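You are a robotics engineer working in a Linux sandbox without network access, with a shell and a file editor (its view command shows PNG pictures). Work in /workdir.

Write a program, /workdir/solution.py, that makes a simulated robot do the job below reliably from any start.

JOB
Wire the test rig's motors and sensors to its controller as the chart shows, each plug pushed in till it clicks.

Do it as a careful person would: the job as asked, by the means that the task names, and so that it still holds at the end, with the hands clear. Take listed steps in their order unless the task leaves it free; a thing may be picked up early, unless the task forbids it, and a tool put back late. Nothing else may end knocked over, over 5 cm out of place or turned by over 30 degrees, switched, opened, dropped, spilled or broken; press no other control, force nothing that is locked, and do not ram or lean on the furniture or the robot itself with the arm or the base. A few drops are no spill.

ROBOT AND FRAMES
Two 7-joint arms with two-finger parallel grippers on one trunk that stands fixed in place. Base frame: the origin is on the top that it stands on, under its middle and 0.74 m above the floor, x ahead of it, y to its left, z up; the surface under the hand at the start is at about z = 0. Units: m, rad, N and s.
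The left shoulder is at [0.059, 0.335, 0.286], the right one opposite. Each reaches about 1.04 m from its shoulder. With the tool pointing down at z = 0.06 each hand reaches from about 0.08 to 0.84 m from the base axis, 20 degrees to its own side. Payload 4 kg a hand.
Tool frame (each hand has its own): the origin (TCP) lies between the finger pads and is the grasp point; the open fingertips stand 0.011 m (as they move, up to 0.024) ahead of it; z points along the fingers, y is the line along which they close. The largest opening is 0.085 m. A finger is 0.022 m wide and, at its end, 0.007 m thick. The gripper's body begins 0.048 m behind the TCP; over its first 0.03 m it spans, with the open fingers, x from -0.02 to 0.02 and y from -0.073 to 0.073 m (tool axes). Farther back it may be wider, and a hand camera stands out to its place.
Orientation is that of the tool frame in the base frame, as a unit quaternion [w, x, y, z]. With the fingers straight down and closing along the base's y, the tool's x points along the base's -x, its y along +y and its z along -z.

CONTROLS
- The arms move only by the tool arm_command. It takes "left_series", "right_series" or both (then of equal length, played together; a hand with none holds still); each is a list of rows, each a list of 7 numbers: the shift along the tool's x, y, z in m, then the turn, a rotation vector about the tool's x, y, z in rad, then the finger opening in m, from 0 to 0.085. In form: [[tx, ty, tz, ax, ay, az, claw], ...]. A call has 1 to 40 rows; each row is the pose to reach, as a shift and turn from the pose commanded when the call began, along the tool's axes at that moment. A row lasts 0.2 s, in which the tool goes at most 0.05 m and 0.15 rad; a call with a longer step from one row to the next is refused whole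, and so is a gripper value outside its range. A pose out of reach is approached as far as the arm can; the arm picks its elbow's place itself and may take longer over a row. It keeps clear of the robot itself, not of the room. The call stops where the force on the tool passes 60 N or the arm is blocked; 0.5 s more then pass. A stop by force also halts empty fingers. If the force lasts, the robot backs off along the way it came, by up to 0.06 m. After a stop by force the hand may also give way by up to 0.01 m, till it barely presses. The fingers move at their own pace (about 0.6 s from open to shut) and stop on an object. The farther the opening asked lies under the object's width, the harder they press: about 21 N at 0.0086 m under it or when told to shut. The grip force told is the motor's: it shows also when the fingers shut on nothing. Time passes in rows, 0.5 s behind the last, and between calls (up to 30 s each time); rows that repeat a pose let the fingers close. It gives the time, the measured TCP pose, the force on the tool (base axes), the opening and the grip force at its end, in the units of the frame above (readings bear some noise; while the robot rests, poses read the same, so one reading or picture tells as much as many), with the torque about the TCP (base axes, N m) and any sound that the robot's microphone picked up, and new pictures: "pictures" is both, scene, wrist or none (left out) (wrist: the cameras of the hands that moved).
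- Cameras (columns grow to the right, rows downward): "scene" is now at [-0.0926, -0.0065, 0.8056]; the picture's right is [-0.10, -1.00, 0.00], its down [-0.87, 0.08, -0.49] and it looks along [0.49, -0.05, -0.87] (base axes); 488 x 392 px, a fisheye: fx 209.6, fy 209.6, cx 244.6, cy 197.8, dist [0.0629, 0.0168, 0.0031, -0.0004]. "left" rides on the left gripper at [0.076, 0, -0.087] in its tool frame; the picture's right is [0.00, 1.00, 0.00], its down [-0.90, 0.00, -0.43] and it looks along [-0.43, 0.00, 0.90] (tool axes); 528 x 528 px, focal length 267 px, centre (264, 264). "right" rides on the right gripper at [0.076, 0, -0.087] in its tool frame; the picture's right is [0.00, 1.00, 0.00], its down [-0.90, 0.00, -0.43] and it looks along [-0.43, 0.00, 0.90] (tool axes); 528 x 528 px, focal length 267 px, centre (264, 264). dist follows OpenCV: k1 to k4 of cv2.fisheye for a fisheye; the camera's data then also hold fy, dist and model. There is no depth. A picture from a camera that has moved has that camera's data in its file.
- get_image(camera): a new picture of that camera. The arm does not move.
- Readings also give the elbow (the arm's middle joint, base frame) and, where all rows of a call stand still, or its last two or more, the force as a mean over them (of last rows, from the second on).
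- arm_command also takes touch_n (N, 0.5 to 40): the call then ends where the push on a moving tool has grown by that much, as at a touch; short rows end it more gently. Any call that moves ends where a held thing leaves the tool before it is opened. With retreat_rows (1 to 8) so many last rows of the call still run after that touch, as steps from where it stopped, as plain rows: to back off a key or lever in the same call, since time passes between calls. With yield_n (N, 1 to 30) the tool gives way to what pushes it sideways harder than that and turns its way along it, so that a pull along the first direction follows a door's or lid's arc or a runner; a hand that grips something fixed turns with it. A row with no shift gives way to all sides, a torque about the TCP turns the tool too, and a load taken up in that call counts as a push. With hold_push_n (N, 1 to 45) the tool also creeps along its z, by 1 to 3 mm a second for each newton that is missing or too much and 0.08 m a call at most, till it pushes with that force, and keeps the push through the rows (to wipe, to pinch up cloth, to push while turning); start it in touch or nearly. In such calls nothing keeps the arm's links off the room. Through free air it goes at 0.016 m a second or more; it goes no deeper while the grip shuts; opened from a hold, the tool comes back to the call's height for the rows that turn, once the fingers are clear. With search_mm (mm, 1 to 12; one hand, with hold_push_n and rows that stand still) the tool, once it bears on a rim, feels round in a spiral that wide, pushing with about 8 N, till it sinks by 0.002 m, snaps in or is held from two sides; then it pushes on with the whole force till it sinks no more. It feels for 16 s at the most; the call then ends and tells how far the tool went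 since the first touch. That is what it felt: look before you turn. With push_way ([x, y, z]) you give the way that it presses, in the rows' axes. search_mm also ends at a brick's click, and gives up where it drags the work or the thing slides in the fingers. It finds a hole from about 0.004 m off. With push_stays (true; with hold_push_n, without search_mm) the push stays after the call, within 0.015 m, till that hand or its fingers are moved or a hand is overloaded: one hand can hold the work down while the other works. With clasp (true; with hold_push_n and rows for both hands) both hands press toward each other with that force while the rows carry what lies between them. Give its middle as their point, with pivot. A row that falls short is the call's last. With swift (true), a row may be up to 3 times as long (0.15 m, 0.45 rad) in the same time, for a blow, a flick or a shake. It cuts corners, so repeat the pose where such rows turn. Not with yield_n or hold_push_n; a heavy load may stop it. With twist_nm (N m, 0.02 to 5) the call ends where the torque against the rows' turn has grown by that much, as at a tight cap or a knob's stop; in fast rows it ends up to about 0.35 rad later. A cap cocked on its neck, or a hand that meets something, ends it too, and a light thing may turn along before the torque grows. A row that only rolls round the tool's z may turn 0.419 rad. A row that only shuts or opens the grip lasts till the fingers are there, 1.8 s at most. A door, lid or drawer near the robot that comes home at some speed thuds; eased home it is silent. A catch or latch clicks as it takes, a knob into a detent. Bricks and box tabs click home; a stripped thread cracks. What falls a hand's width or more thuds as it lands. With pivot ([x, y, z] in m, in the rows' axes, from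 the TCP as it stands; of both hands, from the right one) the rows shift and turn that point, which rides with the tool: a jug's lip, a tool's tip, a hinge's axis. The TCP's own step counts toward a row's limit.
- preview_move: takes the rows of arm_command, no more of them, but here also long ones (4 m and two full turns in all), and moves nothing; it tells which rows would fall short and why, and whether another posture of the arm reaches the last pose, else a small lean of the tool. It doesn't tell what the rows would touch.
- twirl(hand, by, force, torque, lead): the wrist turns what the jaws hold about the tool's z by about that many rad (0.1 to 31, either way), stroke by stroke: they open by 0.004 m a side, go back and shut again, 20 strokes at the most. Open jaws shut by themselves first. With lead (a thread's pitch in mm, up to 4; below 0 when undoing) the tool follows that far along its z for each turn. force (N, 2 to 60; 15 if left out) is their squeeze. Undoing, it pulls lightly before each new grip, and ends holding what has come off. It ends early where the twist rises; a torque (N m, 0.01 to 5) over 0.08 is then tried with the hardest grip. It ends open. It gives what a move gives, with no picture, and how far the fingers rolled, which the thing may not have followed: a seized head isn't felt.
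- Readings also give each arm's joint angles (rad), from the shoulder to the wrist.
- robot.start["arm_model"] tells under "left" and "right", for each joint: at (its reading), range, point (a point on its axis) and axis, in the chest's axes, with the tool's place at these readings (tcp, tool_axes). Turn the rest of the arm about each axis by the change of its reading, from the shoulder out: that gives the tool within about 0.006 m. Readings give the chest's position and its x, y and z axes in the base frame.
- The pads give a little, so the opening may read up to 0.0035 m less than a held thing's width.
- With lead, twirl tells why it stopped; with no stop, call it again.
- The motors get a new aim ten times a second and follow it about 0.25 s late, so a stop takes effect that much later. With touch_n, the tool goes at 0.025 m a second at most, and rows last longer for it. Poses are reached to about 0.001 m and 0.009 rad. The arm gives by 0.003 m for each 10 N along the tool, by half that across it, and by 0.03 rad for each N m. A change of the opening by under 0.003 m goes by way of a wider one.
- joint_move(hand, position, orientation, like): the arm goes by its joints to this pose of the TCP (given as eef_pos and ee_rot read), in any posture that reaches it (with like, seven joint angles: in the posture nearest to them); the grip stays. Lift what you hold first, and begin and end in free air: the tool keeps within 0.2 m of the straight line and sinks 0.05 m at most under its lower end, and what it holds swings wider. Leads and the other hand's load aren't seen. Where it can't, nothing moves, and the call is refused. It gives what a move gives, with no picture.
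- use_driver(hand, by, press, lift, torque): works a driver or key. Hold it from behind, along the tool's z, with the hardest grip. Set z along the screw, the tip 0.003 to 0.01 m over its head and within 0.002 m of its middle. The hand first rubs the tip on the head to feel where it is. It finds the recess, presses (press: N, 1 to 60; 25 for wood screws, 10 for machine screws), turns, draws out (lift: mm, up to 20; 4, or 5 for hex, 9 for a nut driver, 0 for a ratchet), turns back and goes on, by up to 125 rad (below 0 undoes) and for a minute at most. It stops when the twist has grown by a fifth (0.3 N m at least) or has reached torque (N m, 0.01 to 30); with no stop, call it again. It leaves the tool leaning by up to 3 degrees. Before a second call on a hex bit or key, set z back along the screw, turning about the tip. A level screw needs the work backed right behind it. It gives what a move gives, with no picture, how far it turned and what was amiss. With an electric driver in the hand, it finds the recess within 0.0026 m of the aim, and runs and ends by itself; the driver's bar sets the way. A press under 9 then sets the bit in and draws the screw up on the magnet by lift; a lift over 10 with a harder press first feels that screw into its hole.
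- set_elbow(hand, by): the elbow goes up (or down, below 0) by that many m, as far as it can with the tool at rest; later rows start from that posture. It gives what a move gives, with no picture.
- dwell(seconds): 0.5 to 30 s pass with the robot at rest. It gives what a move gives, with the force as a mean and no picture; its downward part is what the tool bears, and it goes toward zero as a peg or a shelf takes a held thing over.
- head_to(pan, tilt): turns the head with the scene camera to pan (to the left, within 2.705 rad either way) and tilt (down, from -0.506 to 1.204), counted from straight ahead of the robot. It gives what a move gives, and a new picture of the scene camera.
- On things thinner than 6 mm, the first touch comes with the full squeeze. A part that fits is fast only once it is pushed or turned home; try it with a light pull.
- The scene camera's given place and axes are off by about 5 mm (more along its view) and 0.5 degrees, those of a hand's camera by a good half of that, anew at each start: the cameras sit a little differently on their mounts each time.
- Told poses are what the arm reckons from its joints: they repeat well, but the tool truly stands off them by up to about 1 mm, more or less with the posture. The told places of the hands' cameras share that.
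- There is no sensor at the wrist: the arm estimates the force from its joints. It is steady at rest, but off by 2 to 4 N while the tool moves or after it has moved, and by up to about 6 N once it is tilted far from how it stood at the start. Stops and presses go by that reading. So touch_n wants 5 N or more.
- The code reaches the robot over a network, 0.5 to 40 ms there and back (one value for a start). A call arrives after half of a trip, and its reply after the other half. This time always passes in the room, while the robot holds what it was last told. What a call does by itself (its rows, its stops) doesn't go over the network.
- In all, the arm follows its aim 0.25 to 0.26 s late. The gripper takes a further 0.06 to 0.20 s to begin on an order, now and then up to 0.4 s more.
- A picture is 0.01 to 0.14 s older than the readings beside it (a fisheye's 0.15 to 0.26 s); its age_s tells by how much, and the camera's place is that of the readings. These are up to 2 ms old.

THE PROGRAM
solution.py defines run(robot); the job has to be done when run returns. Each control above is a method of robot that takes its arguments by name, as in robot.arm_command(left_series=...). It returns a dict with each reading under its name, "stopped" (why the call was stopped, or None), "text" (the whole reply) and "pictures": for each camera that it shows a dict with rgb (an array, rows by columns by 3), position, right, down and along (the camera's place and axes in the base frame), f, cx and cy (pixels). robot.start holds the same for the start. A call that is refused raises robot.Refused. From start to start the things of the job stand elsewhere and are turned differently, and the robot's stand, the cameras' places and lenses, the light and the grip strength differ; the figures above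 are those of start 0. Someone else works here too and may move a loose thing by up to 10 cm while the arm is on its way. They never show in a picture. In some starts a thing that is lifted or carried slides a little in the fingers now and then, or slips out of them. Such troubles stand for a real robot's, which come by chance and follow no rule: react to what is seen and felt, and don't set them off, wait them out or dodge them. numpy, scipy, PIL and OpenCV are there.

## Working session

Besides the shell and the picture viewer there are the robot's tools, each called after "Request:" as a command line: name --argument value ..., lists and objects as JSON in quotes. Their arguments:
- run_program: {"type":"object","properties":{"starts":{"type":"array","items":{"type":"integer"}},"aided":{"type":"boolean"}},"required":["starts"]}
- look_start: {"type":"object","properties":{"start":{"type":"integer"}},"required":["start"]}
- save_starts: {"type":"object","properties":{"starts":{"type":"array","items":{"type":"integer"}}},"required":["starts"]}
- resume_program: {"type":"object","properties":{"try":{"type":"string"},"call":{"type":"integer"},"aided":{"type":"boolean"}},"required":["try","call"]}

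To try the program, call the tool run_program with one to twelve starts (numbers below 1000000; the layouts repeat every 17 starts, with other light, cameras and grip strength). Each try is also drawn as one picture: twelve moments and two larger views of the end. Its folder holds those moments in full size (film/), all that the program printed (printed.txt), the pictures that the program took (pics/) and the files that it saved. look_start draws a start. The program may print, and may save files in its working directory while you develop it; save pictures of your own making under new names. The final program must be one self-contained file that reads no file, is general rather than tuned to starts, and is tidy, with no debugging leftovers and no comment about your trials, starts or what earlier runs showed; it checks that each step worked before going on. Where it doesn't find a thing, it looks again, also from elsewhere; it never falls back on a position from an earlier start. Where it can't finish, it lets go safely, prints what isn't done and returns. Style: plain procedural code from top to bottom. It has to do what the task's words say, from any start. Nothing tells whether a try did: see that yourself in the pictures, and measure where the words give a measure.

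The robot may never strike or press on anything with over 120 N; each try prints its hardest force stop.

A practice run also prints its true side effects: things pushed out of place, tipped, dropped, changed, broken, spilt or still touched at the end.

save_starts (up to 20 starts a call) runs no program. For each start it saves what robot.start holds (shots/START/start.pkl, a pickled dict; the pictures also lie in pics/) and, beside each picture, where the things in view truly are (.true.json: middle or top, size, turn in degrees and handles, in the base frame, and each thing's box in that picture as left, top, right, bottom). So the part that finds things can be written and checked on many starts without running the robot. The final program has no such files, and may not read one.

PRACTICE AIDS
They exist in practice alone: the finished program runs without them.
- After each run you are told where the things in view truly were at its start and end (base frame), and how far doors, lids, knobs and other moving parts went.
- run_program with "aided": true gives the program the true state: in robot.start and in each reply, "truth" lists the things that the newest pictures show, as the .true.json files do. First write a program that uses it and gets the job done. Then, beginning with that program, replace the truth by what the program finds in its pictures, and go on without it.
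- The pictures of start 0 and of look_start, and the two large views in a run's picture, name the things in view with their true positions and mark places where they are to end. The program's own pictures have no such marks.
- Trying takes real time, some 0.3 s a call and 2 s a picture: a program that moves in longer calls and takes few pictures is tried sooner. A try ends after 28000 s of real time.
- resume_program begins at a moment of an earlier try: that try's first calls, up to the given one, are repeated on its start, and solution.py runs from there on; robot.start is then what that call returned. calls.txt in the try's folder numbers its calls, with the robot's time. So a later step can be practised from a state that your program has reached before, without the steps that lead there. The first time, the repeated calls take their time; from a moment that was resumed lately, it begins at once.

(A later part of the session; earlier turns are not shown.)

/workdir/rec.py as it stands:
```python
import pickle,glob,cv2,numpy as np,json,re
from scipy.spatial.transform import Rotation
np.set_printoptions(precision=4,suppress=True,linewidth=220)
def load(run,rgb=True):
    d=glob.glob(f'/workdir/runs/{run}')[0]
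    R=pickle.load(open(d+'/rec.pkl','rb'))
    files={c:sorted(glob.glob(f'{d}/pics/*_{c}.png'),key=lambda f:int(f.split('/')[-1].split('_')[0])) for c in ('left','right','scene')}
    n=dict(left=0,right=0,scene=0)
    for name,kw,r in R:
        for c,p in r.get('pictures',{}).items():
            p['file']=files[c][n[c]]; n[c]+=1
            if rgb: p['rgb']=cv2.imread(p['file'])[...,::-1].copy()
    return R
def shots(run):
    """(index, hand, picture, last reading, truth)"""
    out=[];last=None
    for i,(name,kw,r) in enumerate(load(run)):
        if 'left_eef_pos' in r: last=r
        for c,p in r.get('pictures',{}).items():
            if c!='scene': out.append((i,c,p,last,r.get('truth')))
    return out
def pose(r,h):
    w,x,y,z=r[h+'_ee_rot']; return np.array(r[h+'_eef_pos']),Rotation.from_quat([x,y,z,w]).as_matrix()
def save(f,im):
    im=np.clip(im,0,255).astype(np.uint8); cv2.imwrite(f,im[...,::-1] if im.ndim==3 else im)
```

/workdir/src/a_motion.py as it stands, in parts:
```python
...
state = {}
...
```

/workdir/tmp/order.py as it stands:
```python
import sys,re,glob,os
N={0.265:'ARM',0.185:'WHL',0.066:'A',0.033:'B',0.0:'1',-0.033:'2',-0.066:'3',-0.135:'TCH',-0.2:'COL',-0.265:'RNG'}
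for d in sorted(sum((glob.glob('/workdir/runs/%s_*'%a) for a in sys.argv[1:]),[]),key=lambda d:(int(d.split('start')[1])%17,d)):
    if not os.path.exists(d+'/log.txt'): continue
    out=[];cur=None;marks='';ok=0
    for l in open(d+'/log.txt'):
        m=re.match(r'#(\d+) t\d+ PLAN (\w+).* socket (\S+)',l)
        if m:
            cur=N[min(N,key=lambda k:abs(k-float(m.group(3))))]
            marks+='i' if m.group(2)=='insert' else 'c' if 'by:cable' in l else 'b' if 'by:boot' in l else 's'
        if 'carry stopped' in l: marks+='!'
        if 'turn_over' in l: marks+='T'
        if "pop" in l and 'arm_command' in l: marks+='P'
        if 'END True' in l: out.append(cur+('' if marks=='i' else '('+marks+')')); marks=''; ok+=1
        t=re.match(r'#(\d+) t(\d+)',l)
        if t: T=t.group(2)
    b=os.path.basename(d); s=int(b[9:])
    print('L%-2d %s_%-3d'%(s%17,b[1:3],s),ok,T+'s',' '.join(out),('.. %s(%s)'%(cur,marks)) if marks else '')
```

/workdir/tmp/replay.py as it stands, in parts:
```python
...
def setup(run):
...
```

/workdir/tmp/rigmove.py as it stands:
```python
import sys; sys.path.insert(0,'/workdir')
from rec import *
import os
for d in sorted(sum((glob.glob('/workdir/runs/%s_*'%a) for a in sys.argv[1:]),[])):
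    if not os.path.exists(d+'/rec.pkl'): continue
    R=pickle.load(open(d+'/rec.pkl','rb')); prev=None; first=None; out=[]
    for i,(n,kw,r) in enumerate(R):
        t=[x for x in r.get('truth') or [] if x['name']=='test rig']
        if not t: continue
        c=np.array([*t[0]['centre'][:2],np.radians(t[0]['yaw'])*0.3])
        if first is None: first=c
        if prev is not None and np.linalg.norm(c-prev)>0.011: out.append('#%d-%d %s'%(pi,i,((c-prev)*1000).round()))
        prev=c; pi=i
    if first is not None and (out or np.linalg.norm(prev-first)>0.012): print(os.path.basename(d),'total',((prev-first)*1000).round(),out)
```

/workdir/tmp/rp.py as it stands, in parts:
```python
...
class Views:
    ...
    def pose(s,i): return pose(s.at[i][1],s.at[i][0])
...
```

```bash
cd /workdir; sed -n 331,640p src/f_skills.py; cat src/dev.py build.sh
```

```text
    socket["filled"] = arrived and push_in(hand, hold, socket)
    if arrived and not socket["filled"] and holds_plug(hand):
        log("second push")
        drawn_out = move(hand, [holding_pose(hold, seat(socket, STAND_OFF))], step=0.005, touch_n=14)
        socket["filled"] = drawn_out and holds_plug(hand) and push_in(hand, hold, socket)
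    log("END", socket["filled"])
    if socket["filled"]:
        let_go(hand, RELEASE_GAP)
    else:
        lost = arrived and not holds_plug(hand)
        put_back(hand, taken)
        if lost and not any(each is socket for each, _ in empty_sockets([socket["left"]])):
            socket["filled"] = press_again(socket)
    return socket["filled"]


def righting_plan(scene, plan):
    """For a held plug that lies rolled, a plan that tips it flat or leans the hand to meet it, each way in turn; or None."""
    hand, (position, axes) = plan["hand"], pose(plan["hand"])
    for way in (state["rolled_way"], -state["rolled_way"]):
        trial = dict(plan, roll=0.33 * way)
        if on_its_side(hand):
            trial.update(action="shift", held=dict(plan["held"], by="boot"), pitch=0.0, tipping=way * TIPPING_ROLL)
            trial["roll"] = -0.22 * way * can_take(hand, trial["held"], 0.0, -0.22 * way)
            trial["spot"] = clear_spot(scene, trial)[1]
            if not (trial["spot"] and would_reach(hand, [(position + 0.04 * UP, axes), laying_pose(trial, trial["spot"])])):
                continue
        if can_take(hand, trial["held"], trial["pitch"], trial["roll"]):
            log("righting", way, on_its_side(hand))
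            state["rolled_way"] = -way
            return trial
    return None


def regrip(scene, plan, grips):
    let_go(plan["hand"], GRIPS["body"]["opening"])
    return carry_out(scene, plan, grips - 1)


def carry_out(scene, plan, grips=2):
    """Take the plan's plug and insert or shift it, gripping anew if it sits badly. Give the step that failed, or None."""
    hand, pitch, roll, by = plan["hand"], plan["pitch"], plan["roll"], grip_of(plan["held"])
    held = look_closely(hand, plan["held"], pitch, roll)
    if held is None or not close_on(hand, *grasp_pose(held, pitch, roll)):
        return by
    log("gap", gap(hand), "tips", (pose(hand)[0] + TIP * pose(hand)[1][:, 2])[2])
    plan = dict(plan, held=held)
    if grips > 1 and by == "body" and holds_plug(hand) and (on_its_side(hand) or gap(hand) > 0.019):
        righting = righting_plan(scene, plan)
        if righting:
            return regrip(scene, righting, grips)
    if not GRIPS[by]["holds"][0] < gap(hand) < GRIPS[by]["holds"][1] + 0.006 * abs(roll):
        let_go(hand, GRIPS[by]["opening"])
        return by
    if plan["action"] == "insert":
        hold = hold_of(hand, held)
        if fit_to_insert(hand, hold, plan["socket"]):
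            return None if insert(plan, hold) else "insert"
        droop = np.arctan2(hold["nose"][2], -hold["nose"][0]) - pitch
        log("unfit hold", droop)
        if grips > 1 and droop > 0.05 and can_take(hand, held, pitch - droop, roll):
            return regrip(scene, dict(plan, pitch=pitch - droop), grips)
        plan["spot"] = clear_spot(scene, plan)[1]
        if plan["spot"] is None:
            let_go(hand, GRIPS[by]["opening"])
            return by
    return None if shift(plan) else "shift"


def press_again(socket):
    """Grip a plug that stands in its socket and press it once more. Tell whether it clicked."""
    for hand, pitch in ((hand, pitch) for pitch in PITCHES for hand in state["hands"] if can_insert(hand, socket, pitch)):
        position, axes = carrying_pose(seat(socket, 0.003), pitch)
        if bring(hand, position + 0.06 * UP, axes, RELEASE_GAP) and close_on(hand, position, axes):
            hold = hold_of(hand, seat(socket, 0.003), False)
            loose = short_of(hand, hold, socket) > 0.004
            clicked = gap(hand) > 0.014 and (press(hand, hold, socket, 0.007) or loose and press_home(hand, hold, socket, False))
            let_go(hand, RELEASE_GAP)
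            return clicked
    return False


# ---------------------------------------------------------------- the job

def flip_wrist(hand):
    """Turn a wrist over, so that the hand can swing to either end of a lead, and park it."""
    for elbow in (-0.8, -0.4, -1.2):
        for x, y, z in ((0.45, 0.22, 0.42), (0.38, 0.12, 0.45), (0.50, 0.30, 0.50), (0.42, 0.30, 0.38), (0.52, 0.16, 0.46)):
            try:
                swing(hand, [x, y * SIDE[hand], z], tool(), [0.0, 0.3, elbow, 1.3, -2.9, -1.6, -0.5])
            except state["robot"].Refused:
                continue
            move(hand, [park_pose(hand)], rest=1)
            joints = state["last"][hand + "_joint angles"]
            if joints[2] < 0.3 and joints[5] < 0:
                return
    move(hand, [park_pose(hand)], rest=1)


def ready_hands():
    """Bring both arms into their working posture, and find each camera's mount."""
    for hand in sorted(HANDS, key=lambda each: -SIDE[each] * pose(each)[0][1]):
        move(hand, [(np.array([0.42, 0.24 * SIDE[hand], 0.42]), tool())], grip=OPEN)
    for hand in HANDS:
        first = look(hand)
        flip_wrist(hand)
        state["mount"][hand] = find_mount([first, look(hand)])


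def view_from(position, axes):
    """A picture from a pose, by the hand that reaches it, the one that is at work if it can."""
    for hand in sorted(state["hands"], key=lambda each: round(pose(each)[0][2], 1) + 0.01 * SIDE[each] * position[1]):
        if within_reach(hand, position, axes) and bring(hand, position, axes, OPEN):
            return [look(hand)]
    return []


def find_rig():
    for x, y, z in ((0.21, 0.02, 0.42), (0.21, 0.15, 0.46), (0.21, -0.15, 0.46), (0.30, 0.0, 0.50)):
        for view in view_from(np.array([x, y, z]), tool()):
            state["rig"] = find_board(view)
            if state["rig"]:
                return True
    return False


def views_of_sockets(lefts):
    return [view for left in lefts for view in view_from(rig_point(-0.05, left, 0.13), tool(state["rig"]["yaw"], 0.35))]


def read_job():
    """Find the rig's sockets and pair them as the chart shows, looking from more places till both agree."""
    charts, views = [], []
    for lefts, ahead, pitch in (((0.18, 0.0, -0.18), 0.12, 0.5), ((0.24, 0.08, -0.08, -0.24), 0.10, 0.65),
                                ((0.13, -0.13), 0.16, 0.4)):
        if not find_rig():
            continue
        charts += [read_chart(view) for view in view_from(rig_point(ahead, 0, 0.36), tool(state["rig"]["yaw"], pitch))]
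        views += views_of_sockets(lefts)
        state["sockets"] = [dict(socket, filled=False, known=[]) for socket in read_sockets(views)]
        state["pairs"] = max((pair_up(state["sockets"], chart) for chart in charts), key=len, default=[])
        if state["pairs"]:
            return True
    return False


def empty_sockets(lefts):
    """Look at the sockets from close by. Give those that are empty, each with where it was seen."""
    found = []
    for view in views_of_sockets(lefts):
        for seen in see_sockets(view):
            ahead, left, _ = rig_coordinates(seen["at"])
            socket = min(state["sockets"], key=lambda each: abs(each["left"] - left))
            if np.hypot(ahead, left - socket["left"]) < 0.012:
                log("empty", socket["left"], socket["filled"], ahead, left - socket["left"])
                found.append((socket, seen["at"]))
    return found


def inspect_sockets():
    """Note which sockets are empty, and correct the rig's place by them. After a pop, find the plug that gave."""
    popped, state["popped"] = state["popped"], False
    for socket, mouth in empty_sockets((0.18, 0.0, -0.18)):
        popped = popped and not socket["filled"]
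        socket["filled"] = False
        track_rig(socket, mouth)
    for socket in state["sockets"]:
        if popped and socket["filled"]:
            popped = not press_again(socket)


def check_rig(view):
    """If the rig stands elsewhere than it was last seen, take its new place. Tell whether it shows."""
    board = find_board(view)
    if board is None:
        return False
    ends = board["middle"] + np.outer([-0.5, 0.5], RIG_LENGTH * leftward(board["yaw"]))
    ahead, left, _ = rig_coordinates(ends)
    log("board", ahead * 1000, left.mean() * 1000)
    if abs(ahead).max() > 0.01 or abs(left.mean()) > 0.01:
        state["rig"] = board
        inspect_sockets()
    return True


def survey_table():
    """Look down on the table, from more places till the rig and all loose plugs show."""
    scenes, rig_shows = [], False
    for ahead, left, z in ((-0.135, 0, 0.35), (-0.12, 0, 0.47), (-0.135, 0.15, 0.37), (-0.135, -0.15, 0.37)):
        position = rig_point(ahead, left, z)
        position[0] = max(position[0], 0.19)
        for view in view_from(position, tool()):
            if not rig_shows and check_rig(view):
                scenes, rig_shows = [], True
            patch = table_map(view, rig_point(-0.14, 0, 0), (0.23, 0.52), 0.0015, BODY[2] / 2)
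            seated = [seat(socket)["at"] for socket in state["sockets"] if socket["filled"]]
            plugs = [plug for plug in find_plugs(patch)
                     if all(np.linalg.norm(at_height(view, plug["at"], SOCKET_Z) - at) > 0.014 for at in seated)]
            loose = len(state["sockets"]) - len(seated)
            log("survey", len(plugs), "of", loose)
            scenes.append({"patch": patch, "plugs": plugs[:loose], "missing": len(plugs) < loose})
            if rig_shows and len(plugs) >= loose:
                return scenes[-1]
    return max(scenes, key=lambda scene: len(scene["plugs"]), default=None)


def lift_rig_off(plug):
    """If the rig's end stands on this plug's cable, lift that end and set it down just behind the cable."""
    ahead, left, _ = rig_coordinates(beside(plug, -np.linspace(0.02, 0.15, 27)))
    under = ahead[(abs(left) < RIG_LENGTH / 2) & (ahead > 0.002)]
    side = np.sign(left[0])
    if not len(under) or abs(rig_coordinates(plug["at"])[1]) < RIG_LENGTH / 2:
        return False
    last, inner = [socket["left"] for socket in sorted(state["sockets"], key=lambda each: -side * each["left"])[:2]]
    back, yaw, opening = min(under[0] + 0.018, 0.08), state["rig"]["yaw"], 0.78 * abs(last - inner)
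    position, axes = rig_point(0.035, last, RIG_HEIGHT + 0.002), tool(yaw)
    log("lift rig", back, opening)
    for hand in sorted(state["hands"], key=lambda each: -side * SIDE[each]):
        if within_reach(hand, position, axes) and bring(hand, position + 0.06 * UP, axes, opening):
            if close_on(hand, position, axes) and gap(hand) > 0.6 * opening:
                end = position + back * heading(yaw), tool(yaw - side * back / RIG_LENGTH)
                log("rig gap", gap(hand))
                move(hand, [(position + 0.014 * UP, axes), (end[0] + 0.014 * UP, end[1]), end], step=0.003, rest=1)
            let_go(hand, opening)
            return True
    return False


def prepare():
    """Read the job, and see to it that the rig stands on none of the leads."""
    for _ in range(3):
        if not read_job():
            return False
        scene = survey_table()
        if scene is None or not any(lift_rig_off(plug) for plug in scene["plugs"]):
            break
    return True


def all_filled():
    return all(socket["filled"] for socket in state["sockets"])


def wire():
    """Insert or shift one plug after another, till all sockets are seen to be filled or nothing helps."""
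    for _ in range(90):
        if state["popped"] or all_filled() or state["stuck"] % 6 == 5:
            inspect_sockets()
        if all_filled() or state["stuck"] > 24:
            return
        scene = survey_table()
        plan = scene and choose_plan(scene, list_tasks(scene))
        if plan is None:
            log("NO PLAN")
            state["stuck"] += 3
            continue
        log("PLAN", plan["action"], plan["hand"], plan["held"], "p", plan["pitch"], "r", plan["roll"], "socket", plan["socket"]["left"], "cost", plan["cost"], plan["certain"], plan.get("spot"))
        (plan["anchor"] or plan["socket"])["known"] = plan["known"]
        failed = carry_out(scene, plan)
        state.update(stuck=state["stuck"] + 1, doubts=state["doubts"] + (not plan["certain"]))
        if failed:
            state["failures"].append((plan["held"]["at"], failed))
        elif plan["socket"]["filled"]:
            state.update(stuck=0, doubts=0)
            if plan["anchor"]:
                plan["anchor"]["known"] = plan["socket"]["known"] = []


def clear_hands():
    """Set down whatever a hand still holds, and park both hands."""
    for hand in HANDS:
        if state["grip"][hand] == 0.0:
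            position, axes = pose(hand)
            put_down(hand, position * [1, 1, 0] + (TIP + GRIPS["body"]["z"]) * UP, axes, RELEASE_GAP)
        park(hand)


def report():
    if not state["pairs"]:
        print("Not done: the rig's sockets and the chart could not be read.")
    for number, pair in enumerate(state["pairs"], 1):
        if not all(socket["filled"] for socket in pair):
            print(f"Not done: the lead for row {number} of the chart is not plugged in at both ends.")


def run(robot):
    chest = np.array(robot.start["chest position"], float)
    state.clear()
    state.update(robot=robot, last=robot.start, grip={hand: OPEN for hand in HANDS}, mount={hand: CAMERA for hand in HANDS},
                 shoulder={hand: chest + [0.06, 0.333 * SIDE[hand], 0.0] for hand in HANDS},
                 hands=list(HANDS), sockets=[], pairs=[], failures=[], doubts=0, stuck=0, rolled_way=1, popped=False)
    try:
        ready_hands()
        if prepare():
            wire()
    except robot.Refused as refusal:
        print("Stopped, as the robot refused a call:", refusal)
    clear_hands()
    report()

# ======================= development harness (not part of the final program)
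import pickle as _pk, time as _tm, traceback as _tb, sys as _sys
_REC = []
_LOG = []
def _strip(r):
    o = {k: v for k, v in r.items() if k != 'pictures'}
    o['pictures'] = {c: {k: v for k, v in p.items() if k != 'rgb'} for c, p in (r.get('pictures') or {}).items()}
    return o
class _Proxy:
    def __init__(s, robot):
        s._r = robot; s.start = robot.start; s.Refused = robot.Refused
        _REC.append(('start', {}, _strip(robot.start)))
    def __getattr__(s, name):
        f = getattr(s._r, name)
        def call(**kw):
            try: r = f(**kw)
            except s._r.Refused as e:
                _REC.append((name, kw, {'refused': str(e)})); _LOG.append('#%d REFUSED %s %s' % (len(_REC) - 1, name, e)); raise
            _REC.append((name, kw, _strip(r))); s.last_text = r['text'][-250:].replace('\n', ' ')
            std = ('stops so far', 'clock', 'left_', 'right_', 'chest', 'head pan', 'left joints allow', 'right joints allow', 'picture', 'truth')
            ex = [l for l in r['text'].split('\n') if l and not l.startswith(std)]
            if name not in ('get_image', 'preview_move') and (ex or r.get('stopped')): _LOG.append('#%d %s stopped=%s | %s' % (len(_REC) - 1, name, r.get('stopped'), ' | '.join(ex)[:300]))
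            return r
        return call
def _fmt(v):
    if isinstance(v, np.ndarray): return np.array2string(v, precision=4, suppress_small=True, max_line_width=400).replace('\n', '') if v.size < 10 else 'arr%s' % (v.shape,)
    if isinstance(v, (float, np.floating)): return '%.4f' % v
    if isinstance(v, dict): return 'pic' if 'rgb' in v else '{' + ' '.join('%s:%s' % (k, _fmt(x)) for k, x in v.items()) + '}'
    if isinstance(v, (list, tuple)): return '[' + ', '.join(_fmt(x) for x in v[:12]) + ']'
    return str(v)
def log(*a):
    _LOG.append('#%d t%.0f ' % (len(_REC) - 1, state.get('last', {}).get('clock', 0)) + ' '.join(_fmt(x) for x in a))
def _watch(name):
    f = globals()[name]
    def g(*a, **k):
        r = f(*a, **k); log(name, _fmt(list(a))[:160], '->', _fmt(r)[:700]); return r
    globals()[name] = g
for _n in globals().get('_WATCH', ()):
    if _n in globals(): _watch(_n)
_run = run
def run(robot):
    t0 = _tm.time()
    try:
        _p = _Proxy(robot); _run(_p)
        if state['pairs']: view_from(rig_point(-0.13, 0, 0.35), tool()); clear_hands()
    except Exception:
        _LOG.append(_tb.format_exc()); print(_tb.format_exc()[-600:])
    log('real time', _tm.time() - t0, 'cpu', _tm.process_time())
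    _pk.dump(_REC, open('rec.pkl', 'wb')); open('log.txt', 'w').write('\n'.join(_LOG) + '\n')
#!/bin/bash
# main.py = final form (no log lines); solution.py = with logs + recording harness. "./build.sh final" installs main.py.
cd /workdir
cat src/a_motion.py src/b_camera.py src/c_rig.py src/d_leads.py src/e_plan.py src/f_skills.py > tmp/full.py
grep -v '^ *log(' tmp/full.py > main.py
python -c "import main"
if [ "$1" = final ]; then cp main.py solution.py; else
(cat tmp/full.py; echo "_WATCH=('find_mount','press_again')"; cat src/dev.py; [ -n "$1" ] && cat "$1") > solution.py
fi
python -c "import solution"
```

```bash
cd /workdir/tmp; cat rp.py; cat > chk.py <<'E'
from replay import *
for run in ('016_start20','016_start30','016_start23'):
    V,ov,ev=setup(run)
    print(run,len(S.state['sockets']),len(S.state['pairs']),ov[:4])
    log=open(f'/workdir/runs/{run}/log.txt').read()
    first=int(re.search(r'#(\d+) t\d+ PLAN',log).group(1))
    print([(i,np.round(V.pose(i)[0],2).tolist()) for i in sorted(V) if i<first])
E
python chk.py
```

```text
# helpers: rebuild views of a run (lazily)
import sys; sys.path.insert(0,'/workdir')
from rec import *
import rec
import solution as S
class Views:
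    def __init__(s,run):
        s.R=load(run,False); log=open(f'/workdir/runs/{run}/log.txt').read()
        m=re.findall(r'find_mount .*-> \[(.*)\]',log)
        mounts=dict(zip(S.HANDS,[np.array(x.split(),float) for x in m]))
        chest=np.array(s.R[0][2]['chest position'],float); s.at={}; last=None
        S.state.clear(); S.state.update(robot=s,mount=mounts,grip={h:S.OPEN for h in S.HANDS},shoulder={h:chest+[0.06,0.333*S.SIDE[h],0] for h in S.HANDS},sockets=[],pairs=[],failures=[],doubts=0,stuck=0,popped=False,hands=list(S.HANDS),rolled_way=1)
        for i,(n,kw,r) in enumerate(s.R):
            if 'left_eef_pos' in r: last=r
            if n=='get_image' and kw['camera']!='scene': s.at[i]=(kw['camera'],last)
    def __iter__(s): return iter(sorted(s.at))
    def pose(s,i): return pose(s.at[i][1],s.at[i][0])
    def overviews(s): return [i for i in s if s.pose(i)[0][2]>0.3 and s.pose(i)[0][0]<0.33 and abs(s.pose(i)[1][2,2])>0.98]
    def get_image(s,camera): return s.r
    def __getitem__(s,i):
        h,last=s.at[i]; r=s.R[i][2]; p=dict(r['pictures'][h]); p['rgb']=cv2.imread(p['file'])[...,::-1].copy()
        s.r={'pictures':{h:p}}; S.state['last']=last; v=S.look(h); v.update(hand=h,truth=r.get('truth'),last=last); return v
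views=Views
016_start20 9 0 [41, 43, 66, 83]
[(3, [0.42, 0.24, 0.42]), (6, [0.55, 0.24, 0.58]), (7, [0.42, -0.24, 0.42]), (10, [0.55, -0.24, 0.58]), (12, [0.21, 0.02, 0.42]), (14, [0.49, 0.01, 0.36]), (16, [0.32, 0.19, 0.13]), (19, [0.32, 0.01, 0.13]), (22, [0.33, -0.17, 0.13]), (25, [0.21, 0.02, 0.42]), (27, [0.47, 0.01, 0.36]), (29, [0.32, 0.25, 0.13]), (32, [0.32, 0.09, 0.13]), (35, [0.32, -0.07, 0.13]), (38, [0.33, -0.23, 0.13]), (41, [0.24, 0.01, 0.35]), (43, [0.24, 0.01, 0.35])]
016_start30 9 0 [44, 46, 70, 94]
[(3, [0.42, 0.24, 0.42]), (7, [0.55, 0.24, 0.58]), (8, [0.42, -0.24, 0.42]), (13, [0.55, -0.24, 0.58]), (15, [0.21, 0.02, 0.42]), (17, [0.52, 0.03, 0.36]), (19, [0.34, 0.2, 0.13]), (22, [0.35, 0.02, 0.13]), (25, [0.35, -0.16, 0.13]), (28, [0.21, 0.02, 0.42]), (30, [0.5, 0.03, 0.36]), (32, [0.34, 0.26, 0.13]), (35, [0.34, 0.1, 0.13]), (38, [0.35, -0.06, 0.13]), (41, [0.35, -0.22, 0.13]), (44, [0.26, 0.02, 0.35]), (46, [0.26, 0.02, 0.35])]
016_start23 10 5 [25, 27, 53, 78]
[(3, [0.42, 0.24, 0.42]), (6, [0.55, 0.24, 0.58]), (7, [0.42, -0.24, 0.42]), (10, [0.55, -0.24, 0.58]), (12, [0.21, 0.02, 0.42]), (14, [0.51, -0.02, 0.36]), (16, [0.34, 0.17, 0.13]), (19, [0.34, -0.01, 0.13]), (22, [0.33, -0.19, 0.13]), (25, [0.25, -0.01, 0.35]), (27, [0.25, -0.01, 0.35])]
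```

Request:
run_program --starts '[35,37,47,40,38,49,46,44,41,42,39,48]' --aided true

```text
start 35: the program ran to its end; ended at 573 s after 335 calls; force stops 0; side effects: none; picture: runs/019_start35/film.png
truly, at the start (base frame, m): black lead middle [0.208, -0.042, 0.003]; lead plug middle [0.206, 0.177, 0.007], turned -5.0 degrees; black lead middle [0.231, 0.054, 0.004]; lead plug middle [0.244, 0.274, 0.007], turned 0.0 degrees; lead plug middle [0.186, -0.162, 0.007], turned 161.0 degrees; black lead middle [0.274, -0.02, 0.003]; lead plug middle [0.274, 0.201, 0.007], turned 0.0 degrees; black lead middle [0.31, 0.02, 0.003]; lead plug middle [0.31, 0.241, 0.007], turned 0.0 degrees; black lead middle [0.351, 0.017, 0.003]; lead plug middle [0.347, 0.238, 0.007], turned 1.0 degrees; lead plug middle [0.354, -0.205, 0.007], turned -179.0 degrees; test rig middle [0.448, 0.023, 0.043], turned -91.0 degrees; wiring chart middle [0.629, -0.028, 0.133], turned -89.0 degrees; cleaning caddy middle [0.38, 0.485, 0.023], turned -90.0 degrees
truly, at the end (base frame, m): black lead middle [0.278, -0.096, 0.021]; lead plug middle [0.377, 0.025, 0.036], turned -91.0 degrees; lead plug middle [0.371, -0.24, 0.036], turned -92.0 degrees; black lead middle [0.279, 0.175, 0.017]; lead plug middle [0.383, 0.29, 0.036], turned -91.0 degrees; lead plug middle [0.378, 0.058, 0.036], turned -91.0 degrees; black lead middle [0.271, -0.054, 0.021]; lead plug middle [0.376, -0.008, 0.036], turned -91.0 degrees; lead plug middle [0.374, -0.11, 0.036], turned -91.0 degrees; black lead middle [0.274, -0.072, 0.015]; lead plug middle [0.376, -0.04, 0.036], turned -92.0 degrees; lead plug middle [0.372, -0.175, 0.036], turned -91.0 degrees; black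 lead middle [0.293, 0.1, 0.019]; lead plug middle [0.381, 0.21, 0.036], turned -89.0 degrees; lead plug middle [0.379, 0.091, 0.036], turned -91.0 degrees

start 37: the program ran to its end; ended at 1147 s after 637 calls; force stops 0; side effects: none; picture: runs/019_start37/film.png
truly, at the start (base frame, m): black lead middle [0.166, 0.038, 0.003]; lead plug middle [0.202, 0.256, 0.007], turned -9.0 degrees; lead plug middle [0.129, -0.181, 0.007], turned 171.0 degrees; black lead middle [0.233, 0.103, 0.003]; lead plug middle [0.243, 0.324, 0.007], turned -3.0 degrees; lead plug middle [0.223, -0.119, 0.007], turned 177.0 degrees; black lead middle [0.269, 0.052, 0.003]; lead plug middle [0.277, 0.273, 0.007], turned -2.0 degrees; lead plug middle [0.261, -0.169, 0.007], turned 178.0 degrees; black lead middle [0.333, 0.166, 0.004]; lead plug middle [0.352, 0.386, 0.007], turned -5.0 degrees; lead plug middle [0.316, -0.054, 0.007], turned 175.0 degrees; black lead middle [0.333, 0.009, 0.004]; lead plug middle [0.344, 0.228, 0.007], turned -7.0 degrees; lead plug middle [0.32, -0.212, 0.007], turned 175.0 degrees; test rig middle [0.436, 0.014, 0.043], turned -89.0 degrees
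truly, at the end (base frame, m): black lead middle [0.216, -0.071, 0.022]; lead plug middle [0.328, 0.038, 0.036], turned -97.0 degrees; black lead middle [0.21, -0.012, 0.018]; lead plug middle [0.323, 0.006, 0.036], turned -98.0 degrees; lead plug middle [0.31, -0.095, 0.036], turned -98.0 degrees; black lead middle [0.258, 0.174, 0.017]; lead plug middle [0.337, 0.105, 0.036], turned -100.0 degrees; black lead middle [0.254, 0.124, 0.023]; lead plug middle [0.354, 0.222, 0.036], turned -97.0 degrees; lead plug middle [0.331, 0.071, 0.037], turned -98.0 degrees; black lead middle [0.244, -0.018, 0.017]; lead plug middle [0.316, -0.025, 0.036], turned -103.0 degrees

start 47: the program ran to its end; ended at 565 s after 311 calls; force stops 0; side effects: none; picture: runs/019_start47/film.png
truly, at the start (base frame, m): black lead middle [0.208, -0.038, 0.003]; lead plug middle [0.215, 0.181, 0.007], turned -4.0 degrees; lead plug middle [0.216, -0.258, 0.007], turned -176.0 degrees; black lead middle [0.19, 0.065, 0.005]; lead plug middle [0.156, 0.283, 0.007], turned 9.0 degrees; lead plug middle [0.238, -0.149, 0.007], turned -157.0 degrees; black lead middle [0.285, 0.092, 0.003]; lead plug middle [0.271, 0.311, 0.007], turned 9.0 degrees; lead plug middle [0.291, -0.13, 0.007], turned -177.0 degrees; black lead middle [0.259, 0.002, 0.003]; lead plug middle [0.245, 0.222, 0.007], turned 10.0 degrees; lead plug middle [0.252, -0.22, 0.007], turned 177.0 degrees; black lead middle [0.337, -0.008, 0.003]; lead plug middle [0.325, 0.213, 0.007], turned 3.0 degrees; lead plug middle [0.35, -0.229, 0.007], turned -177.0 degrees; test rig middle [0.455, 0.024, 0.043], turned -89.0 degrees
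truly, at the end (base frame, m): black lead middle [0.328, -0.072, 0.033]; lead plug middle [0.385, 0.022, 0.036], turned -88.0 degrees; lead plug middle [0.387, -0.241, 0.036], turned -94.0 degrees; black lead middle [0.297, 0.14, 0.023]; lead plug middle [0.384, 0.055, 0.036], turned -89.0 degrees; black lead middle [0.282, 0.113, 0.014]; black lead middle [0.273, -0.051, 0.016]; lead plug middle [0.385, -0.01, 0.036], turned -89.0 degrees; lead plug middle [0.386, -0.113, 0.036], turned -89.0 degrees; black lead middle [0.307, -0.055, 0.018]; lead plug middle [0.385, -0.043, 0.036], turned -90.0 degrees; lead plug middle [0.386, -0.177, 0.036], turned -92.0 degrees

start 40: the program ran to its end; ended at 495 s after 281 calls; force stops 0; side effects: none; picture: runs/019_start40/film.png
truly, at the start (base frame, m): black lead middle [0.212, -0.131, 0.003]; lead plug middle [0.174, 0.087, 0.007], turned 10.0 degrees; lead plug middle [0.25, -0.349, 0.007], turned -170.0 degrees; black lead middle [0.222, 0.063, 0.003]; lead plug middle [0.2, 0.283, 0.007], turned 6.0 degrees; lead plug middle [0.244, -0.158, 0.007], turned -174.0 degrees; black lead middle [0.263, -0.005, 0.003]; lead plug middle [0.272, -0.227, 0.007], turned -178.0 degrees; black lead middle [0.312, 0.014, 0.004]; lead plug middle [0.307, 0.235, 0.007], turned 0.0 degrees; lead plug middle [0.338, -0.206, 0.007], turned -167.0 degrees; black lead middle [0.322, -0.074, 0.003]; lead plug middle [0.342, 0.147, 0.007], turned -5.0 degrees; lead plug middle [0.302, -0.294, 0.007], turned 175.0 degrees; test rig middle [0.447, -0.011, 0.043], turned -91.0 degrees; wiring chart middle [0.63, -0.086, 0.133], turned -93.0 degrees
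truly, at the end (base frame, m): black lead middle [0.278, -0.14, 0.022]; lead plug middle [0.377, -0.01, 0.036], turned -89.0 degrees; lead plug middle [0.375, -0.275, 0.036], turned -91.0 degrees; black lead middle [0.275, 0.137, 0.016]; lead plug middle [0.378, 0.255, 0.035], turned -90.0 degrees; lead plug middle [0.377, 0.023, 0.036], turned -91.0 degrees; black lead middle [0.264, -0.077, 0.017]; lead plug middle [0.377, -0.043, 0.036], turned -91.0 degrees; lead plug middle [0.375, -0.144, 0.036], turned -93.0 degrees; black lead middle [0.263, 0.115, 0.018]; lead plug middle [0.379, 0.175, 0.036], turned -91.0 degrees; lead plug middle [0.377, 0.056, 0.036], turned -91.0 degrees; black lead middle [0.281, -0.117, 0.016]; lead plug middle [0.376, -0.076, 0.036], turned -91.0 degrees; lead plug middle [0.375, -0.21, 0.036], turned -90.0 degrees

start 38: the program ran to its end; ended at 908 s after 480 calls; force stops 0; side effects: none; picture: runs/019_start38/film.png
truly, at the start (base frame, m): black lead middle [0.136, 0.151, 0.003]; lead plug middle [0.145, -0.07, 0.007], turned -178.0 degrees; black lead middle [0.191, 0.169, 0.003]; lead plug middle [0.189, 0.391, 0.007], turned 0.0 degrees; lead plug middle [0.192, -0.052, 0.007], turned -180.0 degrees; black lead middle [0.231, 0.056, 0.003]; lead plug middle [0.21, 0.277, 0.007], turned 6.0 degrees; lead plug middle [0.256, -0.164, 0.007], turned -171.0 degrees; black lead middle [0.248, 0.147, 0.003]; lead plug middle [0.237, 0.369, 0.007], turned 2.0 degrees; lead plug middle [0.269, -0.073, 0.007], turned -170.0 degrees; black lead middle [0.304, 0.088, 0.003]; lead plug middle [0.304, 0.31, 0.007], turned 0.0 degrees; lead plug middle [0.303, -0.133, 0.007], turned 180.0 degrees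; test rig middle [0.393, 0.102, 0.043], turned -90.0 degrees; cleaning caddy middle [0.33, 0.585, 0.023], turned -90.0 degrees
truly, at the end (base frame, m): black lead middle [0.251, -0.011, 0.027]; lead plug middle [0.326, 0.097, 0.036], turned -87.0 degrees; black lead middle [0.223, 0.219, 0.017]; lead plug middle [0.324, 0.129, 0.036], turned -86.0 degrees; black lead middle [0.227, 0.037, 0.019]; lead plug middle [0.328, 0.064, 0.036], turned -87.0 degrees; lead plug middle [0.334, -0.038, 0.036], turned -86.0 degrees; black lead middle [0.24, 0.0, 0.016]; lead plug middle [0.33, 0.031, 0.036], turned -88.0 degrees; black lead middle [0.228, 0.16, 0.017]; lead plug middle [0.312, 0.28, 0.036], turned -82.0 degrees; lead plug middle [0.32, 0.162, 0.036], turned -86.0 degrees

start 49: the program ran to its end; ended at 515 s after 284 calls; force stops 0; side effects: none; picture: runs/019_start49/film.png
truly, at the start (base frame, m): black lead middle [0.203, -0.055, 0.003]; lead plug middle [0.211, 0.166, 0.007], turned 0.0 degrees; lead plug middle [0.189, -0.277, 0.007], turned 176.0 degrees; black lead middle [0.227, 0.077, 0.003]; lead plug middle [0.229, 0.299, 0.007], turned -1.0 degrees; lead plug middle [0.223, -0.144, 0.007], turned 179.0 degrees; black lead middle [0.279, -0.011, 0.003]; lead plug middle [0.252, 0.209, 0.007], turned 7.0 degrees; lead plug middle [0.305, -0.231, 0.007], turned -173.0 degrees; black lead middle [0.326, 0.14, 0.003]; lead plug middle [0.349, 0.36, 0.007], turned -6.0 degrees; lead plug middle [0.301, -0.08, 0.007], turned 174.0 degrees; black lead middle [0.341, 0.052, 0.003]; lead plug middle [0.328, 0.273, 0.007], turned 7.0 degrees; lead plug middle [0.35, -0.169, 0.007], turned -177.0 degrees; test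 rig middle [0.456, 0.079, 0.043], turned -92.0 degrees
truly, at the end (base frame, m): black lead middle [0.288, 0.237, 0.019]; lead plug middle [0.395, 0.346, 0.036], turned -92.0 degrees; lead plug middle [0.388, 0.114, 0.036], turned -92.0 degrees; black lead middle [0.288, -0.048, 0.017]; lead plug middle [0.387, 0.081, 0.036], turned -92.0 degrees; lead plug middle [0.379, -0.184, 0.036], turned -92.0 degrees; black lead middle [0.269, -0.006, 0.018]; lead plug middle [0.386, 0.048, 0.036], turned -91.0 degrees; lead plug middle [0.383, -0.054, 0.036], turned -91.0 degrees; black lead middle [0.29, 0.182, 0.015]; lead plug middle [0.391, 0.266, 0.036], turned -91.0 degrees; lead plug middle [0.389, 0.147, 0.036], turned -91.0 degrees; black lead middle [0.302, 0.002, 0.018]; lead plug middle [0.385, 0.016, 0.036], turned -92.0 degrees; lead plug middle [0.38, -0.118, 0.036], turned -94.0 degrees

start 46: the program ran to its end; ended at 206 s after 171 calls; force stops 0; side effects: none; picture: runs/019_start46/film.png
truly, at the start (base frame, m): black lead middle [0.169, 0.128, 0.003]; lead plug middle [0.2, 0.347, 0.007], turned -8.0 degrees; lead plug middle [0.137, -0.092, 0.007], turned 172.0 degrees; black lead middle [0.236, 0.218, 0.003]; lead plug middle [0.227, 0.439, 0.007], turned 2.0 degrees; lead plug middle [0.246, -0.004, 0.007], turned -177.0 degrees; black lead middle [0.246, 0.033, 0.003]; lead plug middle [0.273, 0.253, 0.007], turned -7.0 degrees; lead plug middle [0.219, -0.187, 0.007], turned 173.0 degrees; black lead middle [0.284, 0.054, 0.003]; lead plug middle [0.312, 0.274, 0.007], turned -7.0 degrees; lead plug middle [0.256, -0.166, 0.007], turned 173.0 degrees; black lead middle [0.377, -0.02, 0.003]; lead plug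 middle [0.34, 0.198, 0.007], turned 10.0 degrees; lead plug middle [0.414, -0.239, 0.007], turned -170.0 degrees; test rig middle [0.448, 0.132, 0.043], turned -87.0 degrees
truly, at the end (base frame, m): black lead middle [0.169, 0.128, 0.003]; lead plug middle [0.2, 0.347, 0.007], turned -8.0 degrees; lead plug middle [0.137, -0.092, 0.007], turned 172.0 degrees; black lead middle [0.236, 0.218, 0.003]; lead plug middle [0.227, 0.439, 0.007], turned 2.0 degrees; lead plug middle [0.246, -0.004, 0.007], turned -177.0 degrees; black lead middle [0.246, 0.033, 0.003]; lead plug middle [0.273, 0.253, 0.007], turned -7.0 degrees; black lead middle [0.284, 0.054, 0.003]; lead plug middle [0.312, 0.274, 0.007], turned -7.0 degrees; lead plug middle [0.256, -0.166, 0.007], turned 173.0 degrees; black lead middle [0.377, -0.02, 0.003]; lead plug middle [0.34, 0.198, 0.007], turned 10.0 degrees; lead plug middle [0.414, -0.239, 0.007], turned -170.0 degrees; wiring chart middle [0.64, 0.094, 0.133], turned -90.0 degrees; test rig middle [0.448, 0.132, 0.043], turned -87.0 degrees
Not done: the lead for row 1 of the chart is not plugged in at both ends.
Not done: the lead for row 2 of the chart is not plugged in at both ends.
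Not done: the lead for row 3 of the chart is not plugged in at both ends.
Not done: the lead for row 4 of the chart is not plugged in at both ends.
Not done: the lead for row 5 of the chart is not plugged in at both ends.

start 44: the program ran to its end; ended at 670 s after 365 calls; force stops 0; side effects: none; picture: runs/019_start44/film.png
truly, at the start (base frame, m): black lead middle [0.127, -0.02, 0.003]; lead plug middle [0.137, 0.201, 0.007], turned -3.0 degrees; black lead middle [0.231, 0.022, 0.003]; lead plug middle [0.266, 0.24, 0.007], turned -8.0 degrees; lead plug middle [0.194, -0.194, 0.007], turned 177.0 degrees; black lead middle [0.297, -0.183, 0.004]; lead plug middle [0.329, 0.035, 0.007], turned -7.0 degrees; lead plug middle [0.277, -0.402, 0.007], turned -178.0 degrees; black lead middle [0.229, -0.096, 0.003]; lead plug middle [0.268, 0.122, 0.007], turned -10.0 degrees; lead plug middle [0.186, -0.313, 0.007], turned 167.0 degrees; black lead middle [0.296, -0.077, 0.003]; lead plug middle [0.296, 0.143, 0.007], turned -8.0 degrees; lead plug middle [0.298, -0.298, 0.007], turned 173.0 degrees; wiring chart middle [0.59, -0.074, 0.133], turned -91.0 degrees; test rig middle [0.41, -0.094, 0.043], turned -89.0 degrees
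truly, at the end (base frame, m): black lead middle [0.254, 0.017, 0.026]; lead plug middle [0.334, 0.169, 0.036], turned -88.0 degrees; lead plug middle [0.339, -0.063, 0.036], turned -88.0 degrees; black lead middle [0.228, -0.187, 0.019]; lead plug middle [0.34, -0.129, 0.036], turned -89.0 degrees; lead plug middle [0.343, -0.231, 0.036], turned -89.0 degrees; black lead middle [0.243, -0.191, 0.019]; lead plug middle [0.341, -0.161, 0.036], turned -90.0 degrees; lead plug middle [0.344, -0.296, 0.036], turned -90.0 degrees; black lead middle [0.251, -0.216, 0.016]; lead plug middle [0.34, -0.096, 0.036], turned -89.0 degrees; lead plug middle [0.345, -0.361, 0.036], turned -89.0 degrees; black lead middle [0.246, -0.02, 0.019]; lead plug middle [0.334, 0.088, 0.036], turned -84.0 degrees; lead plug middle [0.338, -0.03, 0.036], turned -88.0 degrees

start 41: the program ran to its end; ended at 627 s after 353 calls; force stops 0; side effects: none; picture: runs/019_start41/film.png
truly, at the start (base frame, m): black lead middle [0.122, -0.147, 0.003]; lead plug middle [0.079, 0.068, 0.007], turned 6.0 degrees; black lead middle [0.162, -0.004, 0.004]; lead plug middle [0.094, -0.215, 0.007], turned 157.0 degrees; black lead middle [0.219, -0.183, 0.004]; lead plug middle [0.214, -0.403, 0.007], turned 178.0 degrees; black lead middle [0.219, -0.097, 0.003]; lead plug middle [0.24, -0.316, 0.007], turned -177.0 degrees; black lead middle [0.292, -0.147, 0.003]; lead plug middle [0.289, -0.369, 0.007], turned 179.0 degrees; wiring chart middle [0.582, -0.175, 0.133], turned -90.0 degrees; test rig middle [0.391, -0.095, 0.043], turned -90.0 degrees
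truly, at the end (base frame, m): black lead middle [0.224, -0.226, 0.023]; lead plug middle [0.321, -0.095, 0.036], turned -90.0 degrees; lead plug middle [0.319, -0.36, 0.036], turned -91.0 degrees; black lead middle [0.218, 0.054, 0.018]; lead plug middle [0.32, 0.17, 0.036], turned -90.0 degrees; lead plug middle [0.32, -0.062, 0.036], turned -91.0 degrees; black lead middle [0.206, -0.18, 0.017]; lead plug middle [0.321, -0.128, 0.036], turned -90.0 degrees; lead plug middle [0.321, -0.23, 0.036], turned -90.0 degrees; black lead middle [0.218, 0.001, 0.014]; lead plug middle [0.32, 0.09, 0.036], turned -90.0 degrees; lead plug middle [0.32, -0.03, 0.036], turned -88.0 degrees; black lead middle [0.244, -0.171, 0.018]; lead plug middle [0.32, -0.16, 0.036], turned -91.0 degrees; lead plug middle [0.319, -0.295, 0.036], turned -91.0 degrees

start 42: the program ran to its end; ended at 734 s after 440 calls; force stops 0; side effects: none; picture: runs/019_start42/film.png
truly, at the start (base frame, m): black lead middle [0.204, -0.099, 0.003]; lead plug middle [0.196, 0.122, 0.007], turned 2.0 degrees; lead plug middle [0.211, -0.321, 0.007], turned -178.0 degrees; black lead middle [0.234, 0.007, 0.003]; lead plug middle [0.24, 0.228, 0.007], turned -2.0 degrees; lead plug middle [0.228, -0.215, 0.007], turned 178.0 degrees; black lead middle [0.26, -0.111, 0.003]; lead plug middle [0.269, 0.11, 0.007], turned -2.0 degrees; black lead middle [0.308, -0.101, 0.003]; lead plug middle [0.304, 0.121, 0.007], turned 1.0 degrees; lead plug middle [0.312, -0.322, 0.007], turned -179.0 degrees; black lead middle [0.335, -0.026, 0.003]; lead plug middle [0.323, 0.195, 0.007], turned 3.0 degrees; lead plug middle [0.347, -0.247, 0.007], turned -177.0 degrees; wiring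 chart middle [0.621, -0.085, 0.133], turned -95.0 degrees; test rig middle [0.436, -0.05, 0.043], turned -90.0 degrees
truly, at the end (base frame, m): black lead middle [0.272, -0.141, 0.016]; lead plug middle [0.351, -0.032, 0.036], turned -90.0 degrees; lead plug middle [0.351, -0.297, 0.036], turned -90.0 degrees; black lead middle [0.26, 0.125, 0.013]; lead plug middle [0.351, 0.233, 0.036], turned -90.0 degrees; lead plug middle [0.351, 0.001, 0.036], turned -90.0 degrees; black lead middle [0.24, -0.104, 0.017]; lead plug middle [0.351, -0.064, 0.036], turned -92.0 degrees; lead plug middle [0.351, -0.167, 0.036], turned -90.0 degrees; black lead middle [0.293, -0.097, 0.019]; lead plug middle [0.351, -0.097, 0.036], turned -93.0 degrees; lead plug middle [0.351, -0.232, 0.036], turned -91.0 degrees; black lead middle [0.267, 0.11, 0.03]; lead plug middle [0.348, 0.155, 0.036], turned -96.0 degrees; lead plug middle [0.351, 0.034, 0.036], turned -90.0 degrees

start 39: the program ran to its end; ended at 565 s after 306 calls; force stops 0; side effects: none; picture: runs/019_start39/film.png
truly, at the start (base frame, m): black lead middle [0.194, 0.157, 0.003]; lead plug middle [0.216, 0.377, 0.007], turned -6.0 degrees; lead plug middle [0.172, -0.064, 0.007], turned 174.0 degrees; black lead middle [0.257, 0.148, 0.003]; lead plug middle [0.271, 0.369, 0.007], turned -4.0 degrees; lead plug middle [0.244, -0.073, 0.007], turned 176.0 degrees; black lead middle [0.26, 0.046, 0.003]; lead plug middle [0.275, 0.267, 0.007], turned -4.0 degrees; lead plug middle [0.244, -0.175, 0.007], turned 176.0 degrees; black lead middle [0.317, -0.013, 0.003]; lead plug middle [0.319, 0.209, 0.007], turned -1.0 degrees; black lead middle [0.347, 0.07, 0.003]; lead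 plug middle [0.356, 0.292, 0.007], turned -2.0 degrees; lead plug middle [0.337, -0.151, 0.007], turned 178.0 degrees; wiring chart middle [0.639, 0.036, 0.133], turned -89.0 degrees; test rig middle [0.452, 0.042, 0.043], turned -89.0 degrees
truly, at the end (base frame, m): black lead middle [0.286, -0.092, 0.022]; lead plug middle [0.381, 0.041, 0.036], turned -89.0 degrees; lead plug middle [0.387, -0.225, 0.036], turned -89.0 degrees; black lead middle [0.279, 0.198, 0.018]; lead plug middle [0.375, 0.305, 0.036], turned -89.0 degrees; lead plug middle [0.381, 0.074, 0.036], turned -90.0 degrees; black lead middle [0.269, -0.043, 0.017]; lead plug middle [0.382, 0.008, 0.036], turned -88.0 degrees; lead plug middle [0.384, -0.095, 0.036], turned -89.0 degrees; black lead middle [0.284, 0.124, 0.015]; lead plug middle [0.377, 0.226, 0.036], turned -88.0 degrees; lead plug middle [0.38, 0.106, 0.036], turned -88.0 degrees; black lead middle [0.292, -0.05, 0.017]; lead plug middle [0.383, -0.025, 0.036], turned -90.0 degrees; lead plug middle [0.384, -0.158, 0.036], turned -92.0 degrees

start 48: the program ran to its end; ended at 729 s after 423 calls; force stops 0; side effects: none; picture: runs/019_start48/film.png
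truly, at the start (base frame, m): black lead middle [0.155, -0.022, 0.003]; lead plug middle [0.129, 0.198, 0.007], turned 7.0 degrees; black lead middle [0.243, 0.04, 0.003]; lead plug middle [0.248, 0.261, 0.007], turned -1.0 degrees; lead plug middle [0.239, -0.181, 0.007], turned 179.0 degrees; black lead middle [0.318, -0.141, 0.004]; lead plug middle [0.372, 0.073, 0.007], turned -21.0 degrees; lead plug middle [0.291, -0.36, 0.007], turned 175.0 degrees; black lead middle [0.315, -0.168, 0.003]; lead plug middle [0.31, 0.044, 0.007], turned -18.0 degrees; lead plug middle [0.346, -0.383, 0.007], turned -179.0 degrees; black lead middle [0.347, -0.033, 0.003]; lead plug middle [0.364, 0.187, 0.007], turned -12.0 degrees; lead plug middle [0.325, -0.252, 0.007], turned 169.0 degrees; test rig middle [0.464, 0.003, 0.043], turned -90.0 degrees; wiring chart middle [0.639, -0.031, 0.133], turned -90.0 degrees
truly, at the end (base frame, m): black lead middle [0.289, 0.154, 0.017]; lead plug middle [0.391, 0.268, 0.036], turned -89.0 degrees; lead plug middle [0.393, 0.036, 0.036], turned -90.0 degrees; black lead middle [0.298, -0.128, 0.018]; lead plug middle [0.393, 0.003, 0.036], turned -90.0 degrees; lead plug middle [0.395, -0.262, 0.036], turned -90.0 degrees; black lead middle [0.278, -0.086, 0.019]; lead plug middle [0.393, -0.03, 0.036], turned -91.0 degrees; lead plug middle [0.393, -0.132, 0.036], turned -89.0 degrees; black lead middle [0.327, 0.068, 0.025]; lead plug middle [0.392, 0.188, 0.036], turned -89.0 degrees; lead plug middle [0.392, 0.068, 0.036], turned -86.0 degrees; black lead middle [0.304, -0.095, 0.018]; lead plug middle [0.393, -0.063, 0.036], turned -90.0 degrees; lead plug middle [0.394, -0.197, 0.036], turned -90.0 degrees
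```

```bash
cd /workdir; ls runs | tail -14; python tmp/order.py 019; python tmp/rigmove.py 019
```

```text
018_start26
018_start34
019_start35
019_start37
019_start38
019_start39
019_start40
019_start41
019_start42
019_start44
019_start46
019_start47
019_start48
019_start49
L1  19_35  10 573s WHL A(si) COL 3 TCH 2 ARM B(ii) RNG 1 
L3  19_37  11 1147s COL 3(bi) WHL(si) COL(i!ibi!s!Pci) A(c!bcbssi) TCH 2(ssi) RNG 1 ARM B 
L4  19_38  10 908s COL 3(ciccibbi) WHL(ci) A TCH 2(ibc!ib!i) RNG 1 ARM B(i!sbi) 
L5  19_39  10 565s COL 3(bci) WHL A TCH 2 ARM B(ci) RNG 1 
L6  19_40  10 495s COL 3 WHL A TCH 2 RNG 1 ARM B 
L7  19_41  10 627s COL(s!i) 3(si) WHL A TCH 2 ARM B RNG(sci) 1 
L8  19_42  10 734s WHL A(si) COL(i!si) 3 TCH 2 RNG 1 ARM B(icbibi) 
L10 19_44  10 670s COL 3(cci) WHL(bi) A TCH 2 ARM B RNG 1(b!ib!i) 
L12 19_46  0 206s  .. COL(i)
L13 19_47  10 565s COL 3 WHL A TCH 2 RNG 1 ARM B(biibi) 
L14 19_48  10 729s COL 3(si) WHL A TCH 2(cbibcciib!i) ARM B RNG 1 
L15 19_49  10 515s COL(si) 3 WHL A TCH 2 ARM B RNG 1 
019_start37 total [-38.  15. -47.] ['#199-200 [-40.  11. -42.]']
019_start38 total [ 3. -1. 16.] ['#264-265 [-8. -3. 10.]']
019_start42 total [-14.  18.   0.] ['#339-345 [-14.  18.   0.]']
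```

```bash
cd /workdir; python tmp/lg.py 019_start46 | cut -c1-260 | head -80
```

```text
REFUSED joint_move it found no way there; nothing moved | REFUSED joint_move it found no way there; nothing moved | *out of reach*(row 7: joint 1 at its end (1 is at the shoulder); short by 0.012 m an
#51 insert left [.411 -.234] -1.40 p .08 r . s -.195 c -.82 T | 7/10 | 9/10 | *blocked* | *out of reach*(row 1: joint 1 at its end (1 is at the shoulder); short by 0.033 m an | *out of reach*(row 1: joint 1 at its end (1 is at the shoulder); short by 0.023 m a
```

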